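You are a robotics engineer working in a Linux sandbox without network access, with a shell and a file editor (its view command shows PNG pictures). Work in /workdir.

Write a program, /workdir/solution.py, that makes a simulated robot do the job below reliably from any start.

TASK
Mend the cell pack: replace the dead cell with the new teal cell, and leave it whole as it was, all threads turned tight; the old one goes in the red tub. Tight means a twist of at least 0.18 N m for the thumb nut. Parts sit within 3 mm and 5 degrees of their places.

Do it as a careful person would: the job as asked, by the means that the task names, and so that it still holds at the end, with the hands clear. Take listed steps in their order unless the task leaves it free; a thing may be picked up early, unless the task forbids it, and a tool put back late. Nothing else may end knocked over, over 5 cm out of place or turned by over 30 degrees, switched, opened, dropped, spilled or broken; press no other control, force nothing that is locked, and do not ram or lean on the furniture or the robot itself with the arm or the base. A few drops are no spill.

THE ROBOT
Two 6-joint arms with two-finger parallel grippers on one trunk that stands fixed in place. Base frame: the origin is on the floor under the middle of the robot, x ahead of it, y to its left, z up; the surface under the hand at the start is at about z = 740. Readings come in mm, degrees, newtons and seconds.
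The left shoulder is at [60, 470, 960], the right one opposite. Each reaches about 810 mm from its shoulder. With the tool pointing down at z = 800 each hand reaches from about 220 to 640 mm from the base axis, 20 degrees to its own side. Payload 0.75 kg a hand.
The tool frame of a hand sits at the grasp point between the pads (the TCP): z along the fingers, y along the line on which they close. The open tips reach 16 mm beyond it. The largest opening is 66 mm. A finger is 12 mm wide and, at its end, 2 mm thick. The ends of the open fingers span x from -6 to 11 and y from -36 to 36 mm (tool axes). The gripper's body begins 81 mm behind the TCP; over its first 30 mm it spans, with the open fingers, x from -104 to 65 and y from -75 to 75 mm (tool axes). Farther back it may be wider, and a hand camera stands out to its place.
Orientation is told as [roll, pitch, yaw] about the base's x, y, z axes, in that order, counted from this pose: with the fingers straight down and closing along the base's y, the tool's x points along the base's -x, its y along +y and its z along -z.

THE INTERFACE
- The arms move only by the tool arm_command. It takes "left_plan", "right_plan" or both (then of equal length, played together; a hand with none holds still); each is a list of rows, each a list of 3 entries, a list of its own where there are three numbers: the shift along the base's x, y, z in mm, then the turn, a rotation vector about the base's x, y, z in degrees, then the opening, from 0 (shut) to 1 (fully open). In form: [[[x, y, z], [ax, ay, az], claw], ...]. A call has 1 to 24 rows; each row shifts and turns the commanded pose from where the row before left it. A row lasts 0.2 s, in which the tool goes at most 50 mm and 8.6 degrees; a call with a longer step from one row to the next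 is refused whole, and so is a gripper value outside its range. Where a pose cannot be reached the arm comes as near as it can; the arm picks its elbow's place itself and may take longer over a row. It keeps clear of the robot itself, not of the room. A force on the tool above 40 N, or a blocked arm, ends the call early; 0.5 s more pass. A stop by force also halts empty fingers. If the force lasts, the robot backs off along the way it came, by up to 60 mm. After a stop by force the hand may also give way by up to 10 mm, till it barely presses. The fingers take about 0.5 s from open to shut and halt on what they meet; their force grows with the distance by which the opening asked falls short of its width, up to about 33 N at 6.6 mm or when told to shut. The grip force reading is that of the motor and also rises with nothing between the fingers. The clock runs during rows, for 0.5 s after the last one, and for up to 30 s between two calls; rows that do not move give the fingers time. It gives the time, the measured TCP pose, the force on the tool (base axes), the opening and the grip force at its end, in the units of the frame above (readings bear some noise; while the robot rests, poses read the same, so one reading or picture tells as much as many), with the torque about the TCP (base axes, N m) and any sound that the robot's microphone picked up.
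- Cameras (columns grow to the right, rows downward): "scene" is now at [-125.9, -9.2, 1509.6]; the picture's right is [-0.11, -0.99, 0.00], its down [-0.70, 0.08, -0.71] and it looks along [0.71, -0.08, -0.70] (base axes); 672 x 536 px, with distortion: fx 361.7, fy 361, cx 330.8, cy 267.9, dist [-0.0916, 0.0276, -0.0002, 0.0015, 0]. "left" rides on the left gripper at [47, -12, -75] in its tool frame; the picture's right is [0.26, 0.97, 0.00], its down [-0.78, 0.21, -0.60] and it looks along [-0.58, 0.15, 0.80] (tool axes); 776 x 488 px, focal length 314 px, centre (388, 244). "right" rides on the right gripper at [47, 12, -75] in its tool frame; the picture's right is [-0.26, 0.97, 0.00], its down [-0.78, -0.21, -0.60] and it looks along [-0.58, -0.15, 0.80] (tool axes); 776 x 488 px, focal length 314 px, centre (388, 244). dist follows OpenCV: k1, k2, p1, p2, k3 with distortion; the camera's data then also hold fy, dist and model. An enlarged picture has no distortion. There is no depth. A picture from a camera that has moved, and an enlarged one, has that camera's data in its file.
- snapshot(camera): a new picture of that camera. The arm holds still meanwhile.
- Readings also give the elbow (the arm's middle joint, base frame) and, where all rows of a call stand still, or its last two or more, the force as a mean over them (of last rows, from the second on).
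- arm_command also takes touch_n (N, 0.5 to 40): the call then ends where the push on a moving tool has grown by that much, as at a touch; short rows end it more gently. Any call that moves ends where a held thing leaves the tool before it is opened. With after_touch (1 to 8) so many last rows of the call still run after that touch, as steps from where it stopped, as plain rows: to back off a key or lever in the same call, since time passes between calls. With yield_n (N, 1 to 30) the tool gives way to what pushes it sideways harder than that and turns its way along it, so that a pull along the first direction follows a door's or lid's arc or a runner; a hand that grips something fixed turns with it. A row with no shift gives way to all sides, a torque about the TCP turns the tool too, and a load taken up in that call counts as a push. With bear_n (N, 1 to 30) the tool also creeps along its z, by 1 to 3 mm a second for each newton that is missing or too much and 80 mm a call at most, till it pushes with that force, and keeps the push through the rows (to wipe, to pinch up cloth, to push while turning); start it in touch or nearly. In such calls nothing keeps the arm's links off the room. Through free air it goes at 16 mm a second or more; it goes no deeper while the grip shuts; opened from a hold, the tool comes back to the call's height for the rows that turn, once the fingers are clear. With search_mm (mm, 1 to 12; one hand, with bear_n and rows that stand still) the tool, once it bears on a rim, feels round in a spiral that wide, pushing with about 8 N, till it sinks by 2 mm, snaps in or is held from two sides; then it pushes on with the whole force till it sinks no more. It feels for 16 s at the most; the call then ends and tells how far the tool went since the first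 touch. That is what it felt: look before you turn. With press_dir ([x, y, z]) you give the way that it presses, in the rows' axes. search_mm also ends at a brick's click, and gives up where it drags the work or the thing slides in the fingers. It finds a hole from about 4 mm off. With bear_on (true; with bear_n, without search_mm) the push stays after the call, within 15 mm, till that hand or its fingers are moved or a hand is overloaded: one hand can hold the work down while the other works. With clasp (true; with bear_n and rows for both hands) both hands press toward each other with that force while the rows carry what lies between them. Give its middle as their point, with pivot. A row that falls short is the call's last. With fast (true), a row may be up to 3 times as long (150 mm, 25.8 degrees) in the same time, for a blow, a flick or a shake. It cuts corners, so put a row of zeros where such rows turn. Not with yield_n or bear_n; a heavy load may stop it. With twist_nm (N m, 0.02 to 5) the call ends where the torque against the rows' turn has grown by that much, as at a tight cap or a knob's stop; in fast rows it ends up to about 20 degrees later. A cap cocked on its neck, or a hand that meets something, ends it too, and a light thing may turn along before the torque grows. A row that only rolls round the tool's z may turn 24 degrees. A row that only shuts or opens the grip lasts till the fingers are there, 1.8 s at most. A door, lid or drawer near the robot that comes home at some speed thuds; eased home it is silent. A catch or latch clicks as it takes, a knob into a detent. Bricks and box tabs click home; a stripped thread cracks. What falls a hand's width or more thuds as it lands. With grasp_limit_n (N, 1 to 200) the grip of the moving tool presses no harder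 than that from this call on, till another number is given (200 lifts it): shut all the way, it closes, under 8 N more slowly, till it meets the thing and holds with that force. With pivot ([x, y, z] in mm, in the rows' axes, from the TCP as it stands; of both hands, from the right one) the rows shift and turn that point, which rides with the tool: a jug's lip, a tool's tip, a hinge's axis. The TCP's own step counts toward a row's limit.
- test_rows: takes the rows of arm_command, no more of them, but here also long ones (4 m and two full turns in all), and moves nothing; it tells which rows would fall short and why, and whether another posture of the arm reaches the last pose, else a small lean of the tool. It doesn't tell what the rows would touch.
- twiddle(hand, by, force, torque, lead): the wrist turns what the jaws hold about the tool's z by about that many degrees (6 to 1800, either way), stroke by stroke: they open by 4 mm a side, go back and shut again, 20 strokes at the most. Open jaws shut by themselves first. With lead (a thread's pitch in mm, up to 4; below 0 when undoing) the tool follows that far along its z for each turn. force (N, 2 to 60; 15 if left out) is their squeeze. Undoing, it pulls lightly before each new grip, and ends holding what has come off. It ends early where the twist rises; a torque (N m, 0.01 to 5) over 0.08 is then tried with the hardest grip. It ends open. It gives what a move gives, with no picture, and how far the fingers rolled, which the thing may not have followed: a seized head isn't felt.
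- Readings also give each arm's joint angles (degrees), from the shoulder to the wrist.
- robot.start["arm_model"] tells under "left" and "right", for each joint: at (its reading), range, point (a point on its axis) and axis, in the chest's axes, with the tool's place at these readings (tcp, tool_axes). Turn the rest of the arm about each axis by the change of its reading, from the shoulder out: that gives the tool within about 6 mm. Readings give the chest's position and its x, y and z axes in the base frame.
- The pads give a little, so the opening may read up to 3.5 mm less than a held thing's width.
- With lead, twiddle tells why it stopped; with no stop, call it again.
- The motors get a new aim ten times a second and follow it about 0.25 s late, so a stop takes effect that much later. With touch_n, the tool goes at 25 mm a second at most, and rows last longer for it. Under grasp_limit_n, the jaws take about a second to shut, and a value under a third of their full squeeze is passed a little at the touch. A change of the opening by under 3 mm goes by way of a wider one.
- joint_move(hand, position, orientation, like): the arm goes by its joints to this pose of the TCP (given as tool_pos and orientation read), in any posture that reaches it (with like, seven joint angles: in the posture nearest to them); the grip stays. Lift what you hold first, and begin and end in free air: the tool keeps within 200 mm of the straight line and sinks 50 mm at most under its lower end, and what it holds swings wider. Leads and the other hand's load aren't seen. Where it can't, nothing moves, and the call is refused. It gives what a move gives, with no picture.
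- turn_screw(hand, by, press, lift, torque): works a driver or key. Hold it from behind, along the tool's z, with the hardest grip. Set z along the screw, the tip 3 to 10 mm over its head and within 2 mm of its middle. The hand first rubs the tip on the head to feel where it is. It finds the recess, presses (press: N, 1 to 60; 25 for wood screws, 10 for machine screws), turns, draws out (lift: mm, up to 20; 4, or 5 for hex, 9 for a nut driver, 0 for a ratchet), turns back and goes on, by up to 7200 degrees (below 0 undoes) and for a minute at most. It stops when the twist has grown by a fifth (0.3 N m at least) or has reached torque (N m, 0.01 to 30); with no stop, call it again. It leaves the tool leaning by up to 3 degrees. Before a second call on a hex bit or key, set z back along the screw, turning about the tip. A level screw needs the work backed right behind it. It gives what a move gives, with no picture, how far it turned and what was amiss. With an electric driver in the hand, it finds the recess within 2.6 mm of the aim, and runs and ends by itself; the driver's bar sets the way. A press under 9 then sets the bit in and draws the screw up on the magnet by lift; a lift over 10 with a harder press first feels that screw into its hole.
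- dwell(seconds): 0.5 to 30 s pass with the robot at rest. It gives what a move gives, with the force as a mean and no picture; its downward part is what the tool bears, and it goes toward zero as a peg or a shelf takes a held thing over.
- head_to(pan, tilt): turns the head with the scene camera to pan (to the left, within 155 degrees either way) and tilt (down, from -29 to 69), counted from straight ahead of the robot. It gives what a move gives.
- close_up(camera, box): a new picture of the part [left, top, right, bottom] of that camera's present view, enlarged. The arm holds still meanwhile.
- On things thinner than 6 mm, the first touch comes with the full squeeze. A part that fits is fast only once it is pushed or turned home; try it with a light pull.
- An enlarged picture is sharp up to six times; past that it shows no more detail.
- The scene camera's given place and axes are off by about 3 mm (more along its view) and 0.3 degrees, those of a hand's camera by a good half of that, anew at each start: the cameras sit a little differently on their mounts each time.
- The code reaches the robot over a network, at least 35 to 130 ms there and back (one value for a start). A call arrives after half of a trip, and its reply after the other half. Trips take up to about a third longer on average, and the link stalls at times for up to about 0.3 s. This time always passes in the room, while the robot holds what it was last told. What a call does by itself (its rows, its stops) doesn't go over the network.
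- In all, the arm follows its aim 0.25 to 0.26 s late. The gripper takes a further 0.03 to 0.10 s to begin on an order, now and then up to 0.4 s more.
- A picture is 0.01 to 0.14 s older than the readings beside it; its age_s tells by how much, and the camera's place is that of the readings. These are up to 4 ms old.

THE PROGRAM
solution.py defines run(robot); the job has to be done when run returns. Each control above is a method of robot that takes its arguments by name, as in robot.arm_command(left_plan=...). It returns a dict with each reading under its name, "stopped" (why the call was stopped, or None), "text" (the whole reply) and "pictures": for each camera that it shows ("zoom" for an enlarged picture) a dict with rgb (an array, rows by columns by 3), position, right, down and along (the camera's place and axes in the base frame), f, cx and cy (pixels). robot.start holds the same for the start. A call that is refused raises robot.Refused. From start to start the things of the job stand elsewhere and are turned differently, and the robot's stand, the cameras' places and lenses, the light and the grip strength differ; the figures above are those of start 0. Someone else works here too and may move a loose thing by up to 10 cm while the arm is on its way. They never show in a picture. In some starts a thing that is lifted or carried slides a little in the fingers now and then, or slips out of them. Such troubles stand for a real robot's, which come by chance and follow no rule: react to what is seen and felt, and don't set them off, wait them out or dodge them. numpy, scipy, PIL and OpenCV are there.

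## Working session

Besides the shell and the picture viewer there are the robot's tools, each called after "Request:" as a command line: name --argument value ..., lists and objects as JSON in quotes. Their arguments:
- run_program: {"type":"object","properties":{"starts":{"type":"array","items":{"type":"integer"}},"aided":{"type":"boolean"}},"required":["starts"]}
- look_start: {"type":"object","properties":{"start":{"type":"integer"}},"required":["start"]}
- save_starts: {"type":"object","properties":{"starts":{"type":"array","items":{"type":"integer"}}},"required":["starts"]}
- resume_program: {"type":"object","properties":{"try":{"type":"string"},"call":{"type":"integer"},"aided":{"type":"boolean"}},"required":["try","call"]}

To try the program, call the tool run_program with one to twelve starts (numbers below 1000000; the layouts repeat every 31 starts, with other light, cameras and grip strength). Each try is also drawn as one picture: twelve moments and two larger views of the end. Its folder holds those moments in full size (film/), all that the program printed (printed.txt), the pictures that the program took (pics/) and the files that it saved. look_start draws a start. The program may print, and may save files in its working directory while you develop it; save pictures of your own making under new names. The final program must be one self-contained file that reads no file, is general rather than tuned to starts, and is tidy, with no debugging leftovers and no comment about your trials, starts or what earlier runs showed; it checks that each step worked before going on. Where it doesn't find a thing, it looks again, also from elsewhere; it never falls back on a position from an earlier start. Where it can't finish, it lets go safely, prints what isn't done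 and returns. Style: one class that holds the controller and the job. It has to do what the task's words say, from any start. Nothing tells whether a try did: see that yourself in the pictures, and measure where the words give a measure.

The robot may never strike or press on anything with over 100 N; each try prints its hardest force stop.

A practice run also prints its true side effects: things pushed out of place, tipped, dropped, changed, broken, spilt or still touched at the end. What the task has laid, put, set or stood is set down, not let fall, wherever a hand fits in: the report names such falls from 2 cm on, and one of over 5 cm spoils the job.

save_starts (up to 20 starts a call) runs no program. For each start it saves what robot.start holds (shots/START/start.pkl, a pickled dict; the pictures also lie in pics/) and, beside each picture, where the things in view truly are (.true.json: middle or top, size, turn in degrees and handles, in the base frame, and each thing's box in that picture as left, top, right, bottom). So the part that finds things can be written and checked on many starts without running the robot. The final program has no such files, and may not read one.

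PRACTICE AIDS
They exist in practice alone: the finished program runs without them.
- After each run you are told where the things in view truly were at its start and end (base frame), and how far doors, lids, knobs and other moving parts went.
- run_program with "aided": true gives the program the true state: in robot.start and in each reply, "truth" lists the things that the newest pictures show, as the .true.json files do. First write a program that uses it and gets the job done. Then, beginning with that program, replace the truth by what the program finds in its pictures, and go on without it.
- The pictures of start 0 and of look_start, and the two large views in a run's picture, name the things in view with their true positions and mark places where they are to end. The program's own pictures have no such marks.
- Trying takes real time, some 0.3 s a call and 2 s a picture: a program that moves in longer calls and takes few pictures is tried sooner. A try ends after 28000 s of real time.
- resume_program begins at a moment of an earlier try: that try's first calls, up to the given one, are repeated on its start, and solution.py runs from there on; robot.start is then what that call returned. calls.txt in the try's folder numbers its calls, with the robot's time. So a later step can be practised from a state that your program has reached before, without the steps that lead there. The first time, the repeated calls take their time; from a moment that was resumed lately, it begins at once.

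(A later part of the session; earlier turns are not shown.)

Request:
run_program --starts '[300,301,302,303,304,305,306,307]' --aided true

```text
start 300: the program ran to its end; ended at 877 s after 445 calls; force stops 2, the hardest at 46 N; side effects: none; picture: runs/039_start300/film.png
truly, at the start (base frame, mm): cell pack base middle [377.0, 39.0, 794.0], turned -76.0 degrees; teal cell middle [361.0, 102.0, 785.0], turned -76.0 degrees; teal cell middle [367.0, 77.0, 785.0], turned -76.0 degrees; teal cell middle [373.0, 52.0, 785.0], turned -76.0 degrees; teal cell middle [548.0, -15.0, 772.0], turned -95.0 degrees; teal cell middle [386.0, 1.0, 785.0], turned -76.0 degrees; teal cell middle [392.0, -24.0, 785.0], turned -76.0 degrees; cell spacer middle [376.0, 39.0, 805.0], turned -76.0 degrees; charge board middle [376.0, 39.0, 823.0], turned -76.0 degrees; pack cover middle [377.0, 39.0, 832.0], turned -76.0 degrees; thumb nut middle [353.0, 132.0, 844.0], turned -76.0 degrees; thumb nut middle [400.0, -54.0, 844.0], turned -76.0 degrees; dead cell middle [380.0, 27.0, 785.0], turned -76.0 degrees; red tub top [382.0, -228.0, 744.0], turned -90.0 degrees; reject tub middle [382.0, -228.0, 757.0], turned -90.0 degrees; cell holder middle [537.0, -228.0, 750.0], turned -90.0 degrees
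truly, at the end (base frame, mm): cell pack base middle [338.0, 124.0, 794.0], turned -77.0 degrees; teal cell middle [322.0, 187.0, 785.0], turned -76.0 degrees; teal cell middle [328.0, 162.0, 785.0], turned -77.0 degrees; teal cell middle [334.0, 136.0, 785.0], turned -77.0 degrees; teal cell middle [558.0, 310.0, 772.0], turned 9.0 degrees; teal cell middle [347.0, 86.0, 785.0], turned -77.0 degrees; teal cell middle [353.0, 60.0, 785.0], turned -77.0 degrees; cell spacer middle [337.0, 124.0, 805.0], turned -77.0 degrees; charge board middle [420.0, 72.0, 745.0], turned -76.0 degrees; pack cover middle [428.0, 174.0, 744.0], turned -76.0 degrees; thumb nut middle [498.0, 160.0, 747.0], turned -19.0 degrees; thumb nut middle [393.0, 326.0, 747.0], turned -110.0 degrees; dead cell middle [340.0, 111.0, 785.0], turned -72.0 degrees; red tub top [382.0, -228.0, 744.0], turned -90.0 degrees; reject tub middle [382.0, -228.0, 757.0], turned -90.0 degrees; cell holder middle [537.0, -228.0, 750.0], turned -90.0 degrees
EXC RuntimeError('the board cannot be gripped where it is')

start 301: the program ran to its end; ended at 1007 s after 487 calls; force stops 0; side effects: none; picture: runs/039_start301/film.png
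truly, at the start (base frame, mm): cell pack base middle [535.0, 234.0, 794.0], turned -128.0 degrees; teal cell middle [575.0, 285.0, 785.0], turned -128.0 degrees; teal cell middle [559.0, 265.0, 785.0], turned -128.0 degrees; teal cell middle [543.0, 244.0, 785.0], turned -128.0 degrees; teal cell middle [630.0, -13.0, 781.0], turned 113.0 degrees; teal cell middle [511.0, 203.0, 785.0], turned -128.0 degrees; teal cell middle [495.0, 182.0, 785.0], turned -128.0 degrees; cell spacer middle [535.0, 234.0, 805.0], turned -128.0 degrees; charge board middle [534.0, 234.0, 823.0], turned -128.0 degrees; pack cover middle [535.0, 234.0, 832.0], turned -128.0 degrees; thumb nut middle [594.0, 310.0, 844.0], turned -128.0 degrees; thumb nut middle [476.0, 158.0, 844.0], turned -128.0 degrees; dead cell middle [527.0, 223.0, 785.0], turned -128.0 degrees; red tub top [482.0, -78.0, 744.0], turned -90.0 degrees; reject tub middle [482.0, -78.0, 757.0], turned -90.0 degrees; cell holder middle [649.0, -73.0, 750.0], turned -90.0 degrees
truly, at the end (base frame, mm): cell pack base middle [535.0, 234.0, 794.0], turned -128.0 degrees; teal cell middle [575.0, 286.0, 785.0], turned -127.0 degrees; teal cell middle [559.0, 265.0, 785.0], turned -128.0 degrees; teal cell middle [544.0, 244.0, 785.0], turned -128.0 degrees; teal cell middle [437.0, 87.0, 772.0], turned 99.0 degrees; teal cell middle [512.0, 203.0, 785.0], turned -128.0 degrees; teal cell middle [496.0, 183.0, 785.0], turned -128.0 degrees; cell spacer middle [536.0, 234.0, 805.0], turned -127.0 degrees; charge board middle [381.0, 191.0, 745.0], turned 90.0 degrees; pack cover middle [488.0, 369.0, 744.0], turned -150.0 degrees; thumb nut middle [440.0, 429.0, 747.0], turned -175.0 degrees; thumb nut middle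 [532.0, 474.0, 747.0], turned -125.0 degrees; dead cell middle [528.0, 224.0, 785.0], turned -127.0 degrees; red tub top [482.0, -78.0, 744.0], turned -90.0 degrees; reject tub middle [482.0, -78.0, 757.0], turned -90.0 degrees; cell holder middle [649.0, -73.0, 750.0], turned -90.0 degrees

start 302: the program ran to its end; ended at 893 s after 440 calls; force stops 1, the hardest at 40 N; side effects: pack board was dropped, not set down; picture: runs/039_start302/film.png
truly, at the start (base frame, mm): cell pack base middle [549.0, 292.0, 794.0], turned -109.0 degrees; teal cell middle [569.0, 353.0, 785.0], turned -109.0 degrees; teal cell middle [561.0, 329.0, 785.0], turned -109.0 degrees; teal cell middle [553.0, 304.0, 785.0], turned -109.0 degrees; teal cell middle [428.0, 112.0, 772.0], turned -78.0 degrees; teal cell middle [536.0, 255.0, 785.0], turned -109.0 degrees; teal cell middle [528.0, 230.0, 785.0], turned -109.0 degrees; cell spacer middle [549.0, 292.0, 805.0], turned -109.0 degrees; charge board middle [548.0, 292.0, 823.0], turned -109.0 degrees; pack cover middle [549.0, 292.0, 832.0], turned -109.0 degrees; thumb nut middle [579.0, 383.0, 844.0], turned -109.0 degrees; thumb nut middle [518.0, 201.0, 844.0], turned -109.0 degrees; dead cell middle [545.0, 279.0, 785.0], turned -109.0 degrees; red tub top [406.0, -34.0, 744.0], turned 62.0 degrees; reject tub middle [406.0, -34.0, 757.0], turned 62.0 degrees; cell holder middle [537.0, -78.0, 750.0], turned -90.0 degrees
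truly, at the end (base frame, mm): cell pack base middle [552.0, 290.0, 794.0], turned -107.0 degrees; teal cell middle [572.0, 352.0, 785.0], turned -107.0 degrees; teal cell middle [563.0, 328.0, 785.0], turned -107.0 degrees; teal cell middle [556.0, 303.0, 785.0], turned -107.0 degrees; teal cell middle [428.0, 112.0, 772.0], turned -78.0 degrees; teal cell middle [540.0, 253.0, 785.0], turned -108.0 degrees; teal cell middle [532.0, 228.0, 785.0], turned -107.0 degrees; cell spacer middle [552.0, 290.0, 805.0], turned -108.0 degrees; charge board middle [469.0, 281.0, 745.0], turned -115.0 degrees; pack cover middle [380.0, 266.0, 744.0], turned -76.0 degrees; thumb nut middle [443.0, 474.0, 747.0], turned -162.0 degrees; thumb nut middle [418.0, 400.0, 747.0], turned -154.0 degrees; dead cell middle [548.0, 278.0, 785.0], turned -107.0 degrees; red tub top [406.0, -34.0, 744.0], turned 62.0 degrees; reject tub middle [406.0, -34.0, 757.0], turned 62.0 degrees; turbine casing middle [362.0, 575.0, 762.0], turned 180.0 degrees

start 303: the program ran to its end; ended at 876 s after 412 calls; force stops 0; side effects: none; picture: runs/039_start303/film.png
truly, at the start (base frame, mm): cell pack base middle [557.0, 221.0, 794.0], turned -52.0 degrees; teal cell middle [517.0, 272.0, 785.0], turned -52.0 degrees; teal cell middle [533.0, 251.0, 785.0], turned -52.0 degrees; teal cell middle [549.0, 231.0, 785.0], turned -52.0 degrees; teal cell middle [516.0, -143.0, 772.0], turned -173.0 degrees; teal cell middle [581.0, 190.0, 785.0], turned -52.0 degrees; teal cell middle [597.0, 169.0, 785.0], turned -52.0 degrees; cell spacer middle [557.0, 221.0, 805.0], turned -52.0 degrees; charge board middle [557.0, 220.0, 823.0], turned -52.0 degrees; pack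 cover middle [557.0, 221.0, 832.0], turned -52.0 degrees; thumb nut middle [498.0, 296.0, 844.0], turned -52.0 degrees; thumb nut middle [616.0, 145.0, 844.0], turned -52.0 degrees; dead cell middle [565.0, 210.0, 785.0], turned -52.0 degrees; red tub top [432.0, -78.0, 744.0], turned -90.0 degrees; reject tub middle [432.0, -78.0, 757.0], turned -90.0 degrees; turbine casing middle [412.0, 575.0, 762.0], turned 180.0 degrees
truly, at the end (base frame, mm): cell pack base middle [458.0, 277.0, 794.0], turned -52.0 degrees; teal cell middle [417.0, 328.0, 785.0], turned -52.0 degrees; teal cell middle [433.0, 308.0, 785.0], turned -52.0 degrees; teal cell middle [450.0, 288.0, 785.0], turned -52.0 degrees; teal cell middle [367.0, 55.0, 772.0], turned -158.0 degrees; teal cell middle [482.0, 247.0, 785.0], turned -52.0 degrees; teal cell middle [498.0, 226.0, 785.0], turned -52.0 degrees; cell spacer middle [458.0, 277.0, 805.0], turned -52.0 degrees; charge board middle [437.0, 223.0, 749.0], turned -52.0 degrees; pack cover middle [531.0, 371.0, 744.0], turned -45.0 degrees; thumb nut middle [547.0, 462.0, 747.0], turned -116.0 degrees; thumb nut middle [355.0, 113.0, 747.0], turned -137.0 degrees; dead cell middle [466.0, 267.0, 785.0], turned -52.0 degrees; red tub top [432.0, -78.0, 744.0], turned -90.0 degrees; reject tub middle [432.0, -78.0, 757.0], turned -90.0 degrees; cell holder middle [587.0, -78.0, 750.0], turned -90.0 degrees
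EXC RuntimeError('the board cannot be gripped where it is')

start 304: the program ran to its end; ended at 508 s after 220 calls; force stops 0; side effects: none; picture: runs/039_start304/film.png
truly, at the start (base frame, mm): cell pack base middle [393.0, 129.0, 794.0], turned -122.0 degrees; teal cell middle [427.0, 184.0, 785.0], turned -122.0 degrees; teal cell middle [413.0, 162.0, 785.0], turned -122.0 degrees; teal cell middle [400.0, 140.0, 785.0], turned -122.0 degrees; teal cell middle [573.0, 160.0, 772.0], turned -98.0 degrees; teal cell middle [372.0, 96.0, 785.0], turned -122.0 degrees; teal cell middle [358.0, 74.0, 785.0], turned -122.0 degrees; cell spacer middle [393.0, 129.0, 805.0], turned -122.0 degrees; charge board middle [392.0, 129.0, 823.0], turned -122.0 degrees; pack cover middle [393.0, 129.0, 832.0], turned -122.0 degrees; thumb nut middle [443.0, 211.0, 844.0], turned -122.0 degrees; thumb nut middle [342.0, 48.0, 844.0], turned -122.0 degrees; dead cell middle [386.0, 118.0, 785.0], turned -122.0 degrees; red tub top [382.0, -128.0, 744.0], turned -90.0 degrees; reject tub middle [382.0, -128.0, 757.0], turned -90.0 degrees; cell holder middle [537.0, -128.0, 750.0], turned -90.0 degrees
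truly, at the end (base frame, mm): cell pack base middle [392.0, 129.0, 794.0], turned -122.0 degrees; teal cell middle [427.0, 184.0, 785.0], turned -122.0 degrees; teal cell middle [413.0, 162.0, 785.0], turned -122.0 degrees; teal cell middle [399.0, 140.0, 785.0], turned -122.0 degrees; teal cell middle [305.0, 176.0, 772.0], turned 161.0 degrees; teal cell middle [372.0, 96.0, 785.0], turned -122.0 degrees; teal cell middle [358.0, 74.0, 785.0], turned -122.0 degrees; cell spacer middle [391.0, 129.0, 805.0], turned -122.0 degrees; charge board middle [473.0, 119.0, 789.0], turned -19.0 degrees; pack cover middle [426.0, 324.0, 744.0], turned 0.0 degrees; thumb nut middle [546.0, 266.0, 747.0], turned 135.0 degrees; thumb nut middle [441.0, 460.0, 747.0], turned -129.0 degrees; dead cell middle [385.0, 118.0, 785.0], turned -122.0 degrees; red tub top [382.0, -128.0, 744.0], turned -90.0 degrees; reject tub middle [382.0, -128.0, 757.0], turned -90.0 degrees; turbine casing middle [362.0, 525.0, 762.0], turned 180.0 degrees
EXC RuntimeError('the board is nowhere to be seen')

start 305: the program ran to its end; ended at 771 s after 393 calls; force stops 0; side effects: none; picture: runs/039_start305/film.png
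truly, at the start (base frame, mm): cell pack base middle [432.0, 250.0, 794.0], turned -116.0 degrees; teal cell middle [461.0, 308.0, 785.0], turned -116.0 degrees; teal cell middle [449.0, 285.0, 785.0], turned -116.0 degrees; teal cell middle [438.0, 262.0, 785.0], turned -116.0 degrees; teal cell middle [584.0, 134.0, 772.0], turned 77.0 degrees; teal cell middle [415.0, 215.0, 785.0], turned -116.0 degrees; teal cell middle [403.0, 192.0, 785.0], turned -116.0 degrees; cell spacer middle [432.0, 250.0, 805.0], turned -116.0 degrees; charge board middle [431.0, 250.0, 823.0], turned -116.0 degrees; pack cover middle [432.0, 250.0, 832.0], turned -116.0 degrees; thumb nut middle [475.0, 336.0, 844.0], turned -116.0 degrees; thumb nut middle [389.0, 164.0, 844.0], turned -116.0 degrees; dead cell middle [426.0, 238.0, 785.0], turned -116.0 degrees; red tub top [382.0, -28.0, 744.0], turned -90.0 degrees; reject tub middle [382.0, -28.0, 757.0], turned -90.0 degrees; cell holder middle [537.0, -28.0, 750.0], turned -90.0 degrees
truly, at the end (base frame, mm): cell pack base middle [432.0, 250.0, 794.0], turned -116.0 degrees; teal cell middle [461.0, 308.0, 785.0], turned -116.0 degrees; teal cell middle [449.0, 285.0, 785.0], turned -116.0 degrees; teal cell middle [438.0, 262.0, 785.0], turned -116.0 degrees; teal cell middle [324.0, 102.0, 772.0], turned 173.0 degrees; teal cell middle [415.0, 215.0, 785.0], turned -116.0 degrees; teal cell middle [403.0, 192.0, 785.0], turned -116.0 degrees; cell spacer middle [432.0, 250.0, 805.0], turned -117.0 degrees; charge board middle [442.0, 519.0, 745.0], turned 0.0 degrees; pack cover middle [457.0, 445.0, 744.0], turned 0.0 degrees; thumb nut middle [564.0, 384.0, 747.0], turned 176.0 degrees; thumb nut middle [534.0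, 207.0, 747.0], turned -170.0 degrees; dead cell middle [426.0, 239.0, 785.0], turned -116.0 degrees; red tub top [382.0, -28.0, 744.0], turned -90.0 degrees; turbine casing middle [362.0, 625.0, 762.0], turned 180.0 degrees; turbine cover middle [527.0, 615.0, 751.0], turned 0.0 degrees

start 306: the program ran to its end; ended at 870 s after 388 calls; force stops 5, the hardest at 56 N; side effects: pack cell is still touched; picture: runs/039_start306/film.png
truly, at the start (base frame, mm): cell pack base middle [526.0, 135.0, 794.0], turned -70.0 degrees; teal cell middle [504.0, 197.0, 785.0], turned -70.0 degrees; teal cell middle [513.0, 172.0, 785.0], turned -70.0 degrees; teal cell middle [522.0, 148.0, 785.0], turned -70.0 degrees; teal cell middle [543.0, -62.0, 772.0], turned -11.0 degrees; teal cell middle [539.0, 99.0, 785.0], turned -70.0 degrees; teal cell middle [548.0, 74.0, 785.0], turned -70.0 degrees; cell spacer middle [526.0, 135.0, 805.0], turned -70.0 degrees; charge board middle [526.0, 135.0, 823.0], turned -70.0 degrees; pack cover middle [526.0, 135.0, 832.0], turned -70.0 degrees; thumb nut middle [494.0, 226.0, 844.0], turned -70.0 degrees; thumb nut middle [559.0, 45.0, 844.0], turned -70.0 degrees; dead cell middle [530.0, 123.0, 785.0], turned -70.0 degrees; red tub top [394.0, -130.0, 744.0], turned 96.0 degrees; reject tub middle [394.0, -130.0, 757.0], turned 96.0 degrees; cell holder middle [537.0, -228.0, 750.0], turned -90.0 degrees
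truly, at the end (base frame, mm): cell pack base middle [427.0, 213.0, 794.0], turned -70.0 degrees; teal cell middle [405.0, 275.0, 785.0], turned -71.0 degrees; teal cell middle [414.0, 250.0, 785.0], turned -71.0 degrees; teal cell middle [422.0, 226.0, 785.0], turned -71.0 degrees; teal cell middle [274.0, 146.0, 772.0], turned 24.0 degrees; teal cell middle [441.0, 176.0, 786.0], turned -65.0 degrees; teal cell middle [448.0, 152.0, 785.0], turned -71.0 degrees; cell spacer middle [427.0, 213.0, 805.0], turned -70.0 degrees; charge board middle [415.0, 166.0, 754.0], turned -70.0 degrees; pack cover middle [363.0, 71.0, 744.0], turned -75.0 degrees; thumb nut middle [513.0, 312.0, 747.0], turned -50.0 degrees; thumb nut middle [541.0, 253.0, 747.0], turned -165.0 degrees; dead cell middle [431.0, 201.0, 785.0], turned -71.0 degrees; red tub top [394.0, -130.0, 744.0], turned 96.0 degrees; turbine casing middle [362.0, 425.0, 762.0], turned 180.0 degrees; turbine cover middle [527.0, 415.0, 751.0], turned 0.0 degrees
EXC RuntimeError('the left arm was stopped in row 6 (left hand): the force on the tool passed its limit at 47 N (the readings are from after the stop); the commanded pose is now the measured one')

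start 307: the program ran to its end; ended at 834 s after 420 calls; force stops 0; side effects: pack board was dropped, not set down; picture: runs/039_start307/film.png
truly, at the start (base frame, mm): cell pack base middle [399.0, 251.0, 794.0], turned -135.0 degrees; teal cell middle [445.0, 297.0, 785.0], turned -135.0 degrees; teal cell middle [427.0, 278.0, 785.0], turned -135.0 degrees; teal cell middle [408.0, 260.0, 785.0], turned -135.0 degrees; teal cell middle [568.0, 154.0, 772.0], turned -103.0 degrees; teal cell middle [372.0, 223.0, 785.0], turned -135.0 degrees; teal cell middle [354.0, 204.0, 785.0], turned -135.0 degrees; cell spacer middle [399.0, 251.0, 805.0], turned -135.0 degrees; charge board middle [399.0, 251.0, 823.0], turned -135.0 degrees; pack cover middle [399.0, 251.0, 832.0], turned -135.0 degrees; thumb nut middle [467.0, 319.0, 844.0], turned -135.0 degrees; thumb nut middle [332.0, 182.0, 844.0], turned -135.0 degrees; dead cell middle [390.0, 241.0, 785.0], turned -135.0 degrees; red tub top [382.0, -78.0, 744.0], turned -90.0 degrees; processor cooler middle [477.0, -545.0, 757.0], turned -90.0 degrees; card holder middle [617.0, -570.0, 748.0], turned -90.0 degrees
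truly, at the end (base frame, mm): cell pack base middle [400.0, 251.0, 794.0], turned -134.0 degrees; teal cell middle [445.0, 298.0, 785.0], turned -134.0 degrees; teal cell middle [427.0, 279.0, 785.0], turned -134.0 degrees; teal cell middle [408.0, 261.0, 785.0], turned -134.0 degrees; teal cell middle [541.0, 111.0, 749.0], turned -122.0 degrees; teal cell middle [372.0, 223.0, 785.0], turned -134.0 degrees; teal cell middle [354.0, 205.0, 785.0], turned -134.0 degrees; cell spacer middle [399.0, 252.0, 805.0], turned -134.0 degrees; charge board middle [360.0, 69.0, 745.0], turned 150.0 degrees; pack cover middle [450.0, 430.0, 744.0], turned -180.0 degrees; thumb nut middle [303.0, 23.0, 747.0], turned 150.0 degrees; dead cell middle [390.0, 242.0, 785.0], turned -134.0 degrees; red tub top [382.0, -78.0, 744.0], turned -90.0 degrees; reject tub middle [382.0, -78.0, 757.0], turned -90.0 degrees; cell holder middle [537.0, -78.0, 750.0], turned -90.0 degrees; leaflet middle [724.0, 182.0, 873.0], turned -89.0 degrees
```

```bash
cd /workdir; N=60 W=130 ./br 39 | grep -v "slipped from\|heard: thud\|^MARK\|^cpu"
```

```text
== 039_start300
 ! DROP 178 [-18. 52. 56. -0. 0. 4.]
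 ! FOUND 191 board (None, [-26, 65, 12], -12, 2) true [([-26, 63, 14], -13, 0)]
 ! DROP 228 [-1. -0. 58. 0. 0. -0.]
 ! FOUND 234 board ('pack', [0, 1, 83], 0, 0) true [([0, -2, 83], 0, 0)]
 ! DROP 293 [-8. 25. 56. -0. 0. 2.]
 ! FOUND 318 board (None, [14, 37, 5], -2, 179) true [([-10, 32, 14], -2, 180)]
the board cannot be gripped where it is; trying again
 ! FOUND 360 board (None, [6, 50, 13], 1, 164) true [([1, 51, 7], 1, 172)]
 ! 379 arm_command stopped in row 1 (left hand): the force on the tool passed its limit at 40 N (the readings are from after the s
the left arm was stopped in row 1 (left hand): the force on the tool passed its limit at 40 N (the readings are from after the sto
the board cannot be gripped where it is; trying again
 ! FOUND 405 board (None, [35, 65, 6], 0, 178) true [([36, 63, 5], 1, 180)]
 ! 424 arm_command stopped in row 1 (left hand): the force on the tool passed its limit at 46 N (the readings are from after the s
the left arm was stopped in row 1 (left hand): the force on the tool passed its limit at 46 N (the readings are from after the sto
the board cannot be gripped where it is; trying again
 raise RuntimeError(str(mishap))
RuntimeError: the board cannot be gripped where it is
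== 039_start301
 ! DROP 176 [ 27. -10. 59. 0. 0. -22.]
 ! FOUND 192 board (None, [-5, -55, 10], -16, 179) true [([-3, -56, 10], -17, 177)]
 ! DROP 276 [-0. 0. 47. -0. -0. -0.]
 ! FOUND 283 board ('pack', [0, 0, 83], 0, 0) true [([1, 0, 83], 0, 0)]
 ! DROP 348 [ 0. -1. 46. -0. -0. -0.]
 ! FOUND 355 board ('pack', [0, 0, 83], 0, 0) true [([1, -1, 83], -1, 0)]
 ! DROP 422 [ 27. -10. 58. 0. 0. -23.]
 ! FOUND 435 board (None, [-13, -89, 7], -17, 179) true [([-16, -89, 5], -17, 180)]
== 039_start302
 ! DROP 145 [ 29. -12. 58. -0. 1. 2.]
 ! FOUND 158 board (None, [36, -61, 5], -4, 180) true [([35, -59, 5], -4, 180)]
 ! 172 arm_command stopped in row 3 (left hand): the force on the tool passed its limit at 40 N (the readings are from after the s
the left arm was stopped in row 3 (left hand): the force on the tool passed its limit at 40 N (the readings are from after the sto
 ! DROP 266 [ 1. 0. 57. 0. 0. -0.]
 ! FOUND 272 board ('pack', [0, -1, 84], 0, 1) true [([-1, 1, 83], 0, 0)]
 ! DROP 334 [ 30. -12. 59. 0. -0. 2.]
 ! FOUND 347 board (None, [24, -126, 8], 1, 178) true [([24, -124, 10], 1, 177)]
 ! DROP 427 [ 30. -14. 57. -1. 0. 1.]
 ! FOUND 440 board (None, [33, -75, 5], -8, 0) true [([33, -74, 5], -8, 0)]
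== 039_start303
 ! DROP 189 [ 14. -20. 57. 1. -0. -2.]
 ! FOUND 202 board (None, [3, -68, 4], -9, 178) true [([4, -67, 5], -9, 180)]
 ! DROP 292 [ 11. -21. 57. 0. 0. -1.]
 ! FOUND 305 board (None, [10, -50, 8], 0, 156) true [([12, -49, 9], 0, 150)]
the board cannot be gripped where it is; trying again
 ! FOUND 331 board (None, [14, -49, 7], 0, 156) true [([15, -48, 9], 0, 149)]
the board cannot be gripped where it is; trying again
 ! FOUND 353 board (None, [16, -50, 7], 0, 156) true [([19, -48, 9], 0, 148)]
the board cannot be gripped where it is; trying again
 ! FOUND 377 board (None, [21, -49, 7], -1, 156) true [([23, -49, 9], 0, 149)]
the board cannot be gripped where it is; trying again
 ! FOUND 400 board (None, [25, -49, 7], -1, 155) true [([28, -49, 9], 0, 148)]
the board cannot be gripped where it is; trying again
 raise RuntimeError(str(mishap))
RuntimeError: the board cannot be gripped where it is
== 039_start304
 ! DROP 171 [-22. 2. 59. -0. -0. 9.]
 ! FOUND 220 board (None, [-538, -301, 5], 19, 180) true [([-36, 74, 49], 103, 27)]
 raise RuntimeError("the %s is nowhere to be seen" % name)
RuntimeError: the board is nowhere to be seen
== 039_start305
 ! DROP 172 [ 0. 2. 59. -0. 0. 0.]
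 ! FOUND 178 board ('pack', [0, 0, 84], 0, 0) true [([-3, 3, 83], 0, 0)]
 ! DROP 235 [-1. 0. 47. -0. -0. -0.]
 ! FOUND 242 board ('pack', [0, 0, 84], 0, 0) true [([-3, 3, 83], 0, 0)]
 ! DROP 298 [-0. 1. 47. -0. 0. -0.]
 ! FOUND 305 board ('pack', [0, 0, 83], 0, 0) true [([-3, 2, 83], 0, 0)]
 ! DROP 365 [-0. -0. 48. -0. 0. -0.]
 ! FOUND 372 board ('pack', [0, 0, 83], 0, 0) true [([-3, 2, 83], 0, 0)]
== 039_start306
 ! DROP 200 [ 40. -39. 56. -0. 0. -4.]
 ! FOUND 221 board (None, [38, -50, 7], 1, 22) true [([34, -53, 7], 2, 21)]
the board cannot be gripped where it is; trying again
 ! FOUND 243 board (None, [25, -57, 7], 0, 22) true [([20, -60, 5], 0, 0)]
the board cannot be gripped where it is; trying again
 ! FOUND 266 board (None, [53, -58, 5], 0, 0) true [([49, -61, 5], 0, 0)]
 ! DROP 337 [ 40. -31. 58. 0. 0. -4.]
 ! FOUND 350 board (None, [40, -25, 8], 0, 22) true [([37, -28, 14], 1, 3)]
 ! 356 arm_command stopped in row 6 (left hand): the force on the tool passed its limit at 55 N (the readings are from after the s
the left arm was stopped in row 6 (left hand): the force on the tool passed its limit at 55 N (the readings are from after the sto
 ! 364 arm_command stopped in row 6 (left hand): the force on the tool passed its limit at 56 N (the readings are from after the s
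the left arm was stopped in row 6 (left hand): the force on the tool passed its limit at 56 N (the readings are from after the sto
 ! 372 arm_command stopped in row 6 (left hand): the force on the tool passed its limit at 46 N (the readings are from after the s
the left arm was stopped in row 6 (left hand): the force on the tool passed its limit at 46 N (the readings are from after the sto
 ! 380 arm_command stopped in row 6 (left hand): the force on the tool passed its limit at 48 N (the readings are from after the s
the left arm was stopped in row 6 (left hand): the force on the tool passed its limit at 48 N (the readings are from after the sto
 ! 388 arm_command stopped in row 6 (left hand): the force on the tool passed its limit at 47 N (the readings are from after the s
the left arm was stopped in row 6 (left hand): the force on the tool passed its limit at 47 N (the readings are from after the sto
 raise RuntimeError(str(mishap))
RuntimeError: the left arm was stopped in row 6 (left hand): the force on the tool passed its limit at 47 N (the readings are from
== 039_start307
 ! DROP 168 [-0. 1. 58. -0. -0. -0.]
 ! FOUND 174 board ('pack', [0, 0, 83], 0, 0) true [([3, -4, 83], 0, 0)]
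 ! DROP 230 [14. 15. 59. -1. 0. -9.]
 ! FOUND 243 board (None, [5, 120, 6], 24, 1) true [([9, 116, 5], 23, 0)]
 ! DROP 303 [ 28. 31. 60. -1. 0. -17.]
 ! FOUND 316 board (None, [57, 106, 5], -16, 0) true [([61, 102, 5], -16, 0)]
 ! DROP 360 [15. 15. 60. 0. 0. -8.]
 ! FOUND 373 board (None, [21, 28, 9], 1, 22) true [([27, 23, 14], 0, 3)]
the board cannot be gripped where it is; trying again
 ! FOUND 397 board (None, [22, 72, 5], 1, 1) true [([25, 68, 5], 0, 0)]
```

```bash
cd /workdir && export W=140; ./lq 39_300 | sed -n '/DROP 293/,/Traceback/p' | cut -c1-170 | grep -v "left pack" | head -50; echo; ./lq 39_302 | sed -n '/FOUND 158/,/take_over/p' | cut -c1-150; echo; ./lq 39_303 | sed -n '/FOUND 305/,/FOUND 353/p' | grep -v " fit"| cut -c1-150;  echo; ./lq 39_306 | sed -n '/DROP 200/,/FOUND 266/p;/DROP 337/,/! 356/p' | cut -c1-170 | grep -v "left pack"; grep -h " move " runs/039_start307/log.txt
```

```text
 ! DROP 293 [-8. 25. 56. -0. 0. 2.]
the board has slipped from the fingers; trying again
 fit 316 left board 17 0.50 [-1.1 -0.1 -0. -0. -0. -0.3] | 28/0.65 23/0.58 20/0.46 13/0.37 31/0.75 132/0.91 82/0.66 83/0.66 133/0.88 151/0.87 158/0.87
 fit 318 left board 20 0.61 [8.7 -4.1 1.3 -0.1 -0.2 -0.2] | 33/0.85 18/0.56 26/0.62 19/0.55 32/0.86 23/0.53 18/0.44 19/0.45 22/0.55 69/0.94 79/0.95 79/0.95
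 find 318 board (None, '[378. 120. 750.] yaw -258 lean 1') 11.4s
 ! FOUND 318 board (None, [14, 37, 5], -2, 179) true [([-10, 32, 14], -2, 180)]
 fit 320 left board 102 0.77 [1.7 2.9 -3.7 -0.2 -0.3 -0.2]
 fit 323 left board 124 0.87 WIDE [-7.4 2.2 -1.2 -0.4 0. -0.]
 fit 325 left board 193 0.80 [-0.7 0.1 -3.2 -0.6 0.7 0.]
 fit 326 left board 199 0.81 [-0.5 0.1 -0.5 0. 0.2 -0.]
 descend 335 left [373. 124. 780.] yaw -106 lean 3 [47. 38. 90. 2. 54. -60.] 0.1s
 move 336 [-10.4, 9.4, 4.3] [0.5 -0.4 0.8 -0.3 -0.3 0.2] [30. -10.] 0.0s
 drag_clear 337 [25.4 57.3 150.8] [400. 114. 891.] yaw -106 lean 2 2.9s
the board cannot be gripped where it is; trying again
 fit 358 left board 30 0.59 [7.5 1.2 -2. 0.1 -1.7 0.5] | 41/0.96 62/0.70 41/0.58 63/0.70 60/0.68 54/0.55 231/0.99 213/0.94 48/0.50 138/0.97 129/0.96
 fit 360 left board 19 0.53 [14.1 18.8 -1.1 0. -0.5 0.4] | 27/0.74 19/0.52 18/0.39 23/0.58 21/0.54 80/0.69 127/0.80 132/0.82 73/0.65 148/0.90 147/0.88 127/0.80
 find 360 board (None, '[390. 131. 758.] yaw -255 lean 16') 12.9s
 ! FOUND 360 board (None, [6, 50, 13], 1, 164) true [([1, 51, 7], 1, 172)]
 fit 362 left board 234 0.98 [-3.1 -2.9 3.6 2. -0.1 -0.]
 fit 365 left board 240 0.98 [-0.9 -0.2 0.9 0.5 0.4 0.3]
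 fit 367 left board 364 0.94 [-0.2 -0.2 0.9 1.2 0.4 0.2]
 descend 378 left [373. 206. 760.] yaw -75 lean 13 [36. 36. 99. 11. 54. -47.] 0.1s
 ! 379 arm_command stopped in row 1 (left hand): the force on the tool passed its limit at 40 N (the readings are from after the stop); the 
the left arm was stopped in row 1 (left hand): the force on the tool passed its limit at 40 N (the readings are from after the stop); the co
 fit 384 left board 231 0.98 [0.5 0.2 0.1 0.2 0.1 -0.3]
 fit 387 left board 230 0.98 [0.1 0.6 0. 0.1 0. -0.1]
 fit 389 left board 331 1.00 [-0.1 0.2 -0.1 0.6 -0. -0.]
 descend 392 left [394. 133. 771.] yaw -76 lean 14 [41. 44. 80. 12. 65. -42.] 0.0s
 move 393 [-11.6, 13.5, 15.5] [-2.6 1.1 -10.4 0.8 0.8 -0.2] [20. -30.] 0.1s
 drag_clear 394 [42.5 70.4 150.5] [417. 101. 890.] yaw -76 lean 14 0.7s
the board cannot be gripped where it is; trying again
 fit 403 scene board 23 0.53 [13.2 16.2 -7. 0.5 -0.1 0.6] | 23/0.40 49/0.54 35/0.66 25/0.44 55/0.60 45/0.41 85/0.54 91/0.55 34/0.35 170/0.77 160/0.75
 fit 405 left board 34 0.57 [-15.6 3.2 0.3 -0.6 1.6 0.2] | 24/0.44 40/0.57 19/0.57 21/0.58 43/0.60 156/0.78 83/0.65 73/0.59 181/0.83 160/0.84 163/0.86 163/0.86
 find 405 board (None, '[410. 107. 751.] yaw -256 lean 2') 15.0s
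 ! FOUND 405 board (None, [35, 65, 6], 0, 178) true [([36, 63, 5], 1, 180)]
 fit 407 left board 204 0.97 [1.6 0.5 0.2 -0.1 -1.6 -0.6]
 fit 410 left board 137 0.93 [0.5 0.2 -0.1 -0.1 0. -0.]
 fit 412 left board 263 0.96 [-0.1 0.1 0.4 -0. -0.2 -0.]
 descend 423 left [421. 68. 764.] yaw -76 lean 1 [48. 51. 66. -1. 63. -27.] 0.1s
 ! 424 arm_command stopped in row 1 (left hand): the force on the tool passed its limit at 46 N (the readings are from after the stop); the 
the left arm was stopped in row 1 (left hand): the force on the tool passed its limit at 46 N (the readings are from after the stop); the co
 fit 429 left board 216 0.98 [0.9 2.2 -0. -0.1 -0.2 1.]
 fit 432 left board 151 0.84 [0.1 0.1 -0. -0. 0. 0.1]
 fit 434 left board 296 0.89 [-0.1 0.3 0. -0.3 0.1 0.]
 descend 443 left [413. 104. 770.] yaw -45 lean 16 [41. 51. 68. 14. 71. -11.] 0.1s
 move 444 [-12.5, 15.0, 17.5] [-4.8 -1.3 -12.6 0.9 0.6 -0.3] [10. -30.] 0.1s
 drag_clear 445 [71.8 74.7 148.6] [428. 74. 889.] yaw -46 lean 15 2.1s
the board cannot be gripped where it is; trying again
Traceback (most recent call last):

 ! FOUND 158 board (None, [36, -61, 5], -4, 180) true [([35, -59, 5], -4, 180)]
 fit 160 left board 197 0.99 [0.1 -0.4 0.4 -1. -0.1 -0.]
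 fit 163 left board 163 0.85 [0.2 1. -0.3 0.3 0.2 0.]
 fit 165 left board 276 0.85 [-0.6 0.4 0.3 0.5 0. 0.]
 ! 172 arm_command stopped in row 3 (left hand): the force on the tool passed its limit at 40 N (the readings are from after the stop); the 
the left arm was stopped in row 3 (left hand): the force on the tool passed its limit at 40 N (the readings are from after the stop); the co
 fit 176 left board 190 0.99 [0.4 -1. -0.1 -0.2 0. 0.1]
 fit 179 left board 190 0.89 [-0.3 0.4 -0.1 0.1 0. -0.1]
 fit 181 left board 283 0.85 [0.1 0.3 -0. 0.2 -0. 0.]
 descend 192 left [462. 244. 756.] yaw 68 lean 1 [29. 39. 92. 2. 47. 97.] 0.1s
 fit 194 left board 334 0.87 [0.2 0.3 -0.1 -0.3 0.3 0.7]
 seize 194 27.1 33.1 3.9s
 fit 196 left board 422 0.96 [-0.1 0. 0.4 -0.6 -0.1 -0.]
 fit 200 left board 331 0.85 [0.1 0.1 -0.1 0.5 -0.1 -0.]
 take_over 208 right 7.6 [36. 23. 79. 44. 57. 18.] 0.1s

 ! FOUND 305 board (None, [10, -50, 8], 0, 156) true [([12, -49, 9], 0, 150)]
 descend 318 left [420. 229. 773.] yaw -52 lean 17 [41. 32. 104. -23. 42. 6.] 0.1s
 move 319 [3.4, 1.6, 4.4] [-2.4 -4.5 -0.4 -0.4 0.2 -0.2] [-20. -20.] 0.0s
 drag_clear 320 [17.6 -80.4 150.9] [404. 213. 891.] yaw -52 lean 19 0.6s
the board cannot be gripped where it is; trying again
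 find 331 board (None, '[425. 234. 752.] yaw -232 lean 24') 14.4s
 ! FOUND 331 board (None, [14, -49, 7], 0, 156) true [([15, -48, 9], 0, 149)]
 descend 340 left [423. 228. 773.] yaw -52 lean 18 [41. 33. 103. -24. 43. 7.] 0.0s
 move 341 [2.5, 5.3, 6.6] [-3.8 -6. -0.6 -0.4 0.1 -0.4] [-20. -20.] 0.1s
 drag_clear 342 [19.4 -78.2 151.] [407. 213. 891.] yaw -52 lean 19 1.0s
the board cannot be gripped where it is; trying again
 find 353 board (None, '[426. 232. 752.] yaw -232 lean 24') 14.1s
 ! FOUND 353 board (None, [16, -50, 7], 0, 156) true [([19, -48, 9], 0, 148)]

 ! DROP 200 [40. -39. 56. -0. 0. -4.]
 ! 201 arm_command None ['heard: thud']
the board has slipped from the fingers; trying again
 fit 211 scene board 24 0.37 [2.3 4.7 -0.2 -1.7 0.5 1.9] | 33/0.43 38/0.37 22/0.34 16/0.29 46/0.42 48/0.35 25/0.34 21/0.30 37/0.32 19/0.25 19/0.26
 fit 215 scene board 23 0.36 [3.6 3.9 -0.1 -1.6 0.4 1.4] | 34/0.44 40/0.38 23/0.35 15/0.28 33/0.38 43/0.34 15/0.27 20/0.27 30/0.29 16/0.23 14/0.23
 fit 219 scene board 44 0.57 [27.9 3. -1.3 -0.4 0.3 0.3] | 90/0.75 109/0.63 54/0.57 42/0.52 154/0.76 77/0.45 20/0.29 22/0.31 65/0.43 12/0.19 15/0.22
 fit 221 left board 25 0.53 [25.6 3.3 1. 0.4 -1.8 1.2] | 50/0.74 33/0.51 22/0.47 22/0.51 86/0.83 23/0.37 15/0.32 23/0.46 24/0.37 31/0.45 32/0.50 86/0.83
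 find 221 board (None, '[397. 158. 743.] yaw -70 lean 22') 29.1s
 ! FOUND 221 board (None, [38, -50, 7], 1, 22) true [([34, -53, 7], 2, 21)]
 fit 223 left board 79 0.68 [0.5 -0.2 0.4 -0.5 -0.1 -0.]
 fit 226 left board 63 0.76 [-0.1 -0.8 0.4 -0.6 0. -0.]
 fit 228 left board 76 0.65 [0.2 -0. 0.1 0.1 0.1 0.]
 descend 230 left [393. 154. 767.] yaw -71 lean 14 [50. 36. 98. -22. 44. -4.] 0.0s
 move 231 [10.1, -10.2, 1.2] [-6.4 5.5 -11. 1.4 1.2 0.3] [-20. 20.] 0.0s
 drag_clear 232 [24. -62.2 150.5] [379. 167. 891.] yaw -71 lean 16 1.8s
the board cannot be gripped where it is; trying again
 fit 241 scene board 50 0.56 [0.1 2. -1.5 -0.1 -0.1 0.1] | 74/0.68 60/0.59 58/0.51 35/0.39 109/0.84 61/0.41 67/0.53 89/0.52 64/0.43 41/0.39 38/0.40
 fit 243 left board 48 0.74 [0.3 1. -0.3 0.1 0.2 0.3] | 78/0.95 38/0.61 41/0.56 20/0.41 57/0.80 12/0.30 32/0.44 11/0.22 16/0.30 14/0.27 24/0.40 57/0.80
 find 243 board (None, '[385. 168. 742.] yaw -71 lean 22') 15.5s
 ! FOUND 243 board (None, [25, -57, 7], 0, 22) true [([20, -60, 5], 0, 0)]
 fit 245 left board 53 0.73 [0.1 -0.2 0.6 -0.6 0.3 0.1]
 fit 248 left board 27 0.74 [0.4 -0.4 0.3 -0.2 0. 0.]
 fit 250 left board 33 0.49 [-0.1 0. -0. -0.3 -0.1 -0.]
 fit 251 scene board 31 0.94 [-0.3 -0.4 -0. -0.1 0.1 -0.1]
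 descend 253 left [381. 164. 768.] yaw -71 lean 15 [50. 34. 103. -23. 42. -2.] 0.0s
 move 254 [-7.5, 13.7, 15.6] [-7.2 -0.2 -10.6 0.6 1.1 -0.] [0. -30.] 0.1s
 drag_clear 255 [57.1 -64.9 152.9] [387. 135. 893.] yaw -71 lean 16 1.2s
the board cannot be gripped where it is; trying again
 fit 264 scene board 45 0.51 [-0.2 0.6 -1. -2.3 0.5 0.2] | 94/0.75 52/0.55 53/0.50 38/0.41 95/0.78 31/0.34 77/0.57 96/0.55 33/0.37 23/0.25 22/0.26
 fit 266 left board 44 0.72 [0.1 0.7 -0.2 -0.2 -0.4 0.2] | 80/0.97 34/0.59 41/0.56 19/0.40 57/0.80 10/0.23 10/0.21 10/0.21 17/0.30 15/0.28 19/0.36 80/0.97
 find 266 board (None, '[392. 141. 740.] yaw -71 lean 0') 13.5s
 ! FOUND 266 board (None, [53, -58, 5], 0, 0) true [([49, -61, 5], 0, 0)]
 ! DROP 337 [40. -31. 58. 0. 0. -4.]
the board has slipped from the fingers; trying again
 fit 348 scene board 21 0.42 [0.1 3.7 3.6 -2. 0.8 -0.9] | 44/0.80 18/0.47 61/0.67 16/0.38 51/0.58 32/0.42 9/0.21 13/0.23 31/0.47 18/0.30 18/0.31
 fit 350 left board 14 0.81 [-1.8 4.5 -0. -0.3 0.6 -0.3] | 31/0.90 13/0.45 39/0.69 7/0.33 20/0.63 21/0.43 3/0.15 5/0.17 21/0.40 2/0.24 4/0.22 39/0.69
 find 350 board (None, '[418. 163. 743.] yaw -71 lean 22') 11.9s
 ! FOUND 350 board (None, [40, -25, 8], 0, 22) true [([37, -28, 14], 1, 3)]
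 fit 352 left board 21 0.61 WIDE [1.5 -2.2 -0.3 0.3 -0.6 1.1]
 fit 355 left board 20 0.67 [-0.1 -0.4 -0.2 0.3 -0.1 -0.1]
 ! 356 arm_command stopped in row 6 (left hand): the force on the tool passed its limit at 55 N (the readings are from after the stop); the 
  move 385 [-13.5, 12.8, 13.8] [-2.9  1.  -9.   0.1  0.5  0.1] [ 30. -30.] 0.0s
```

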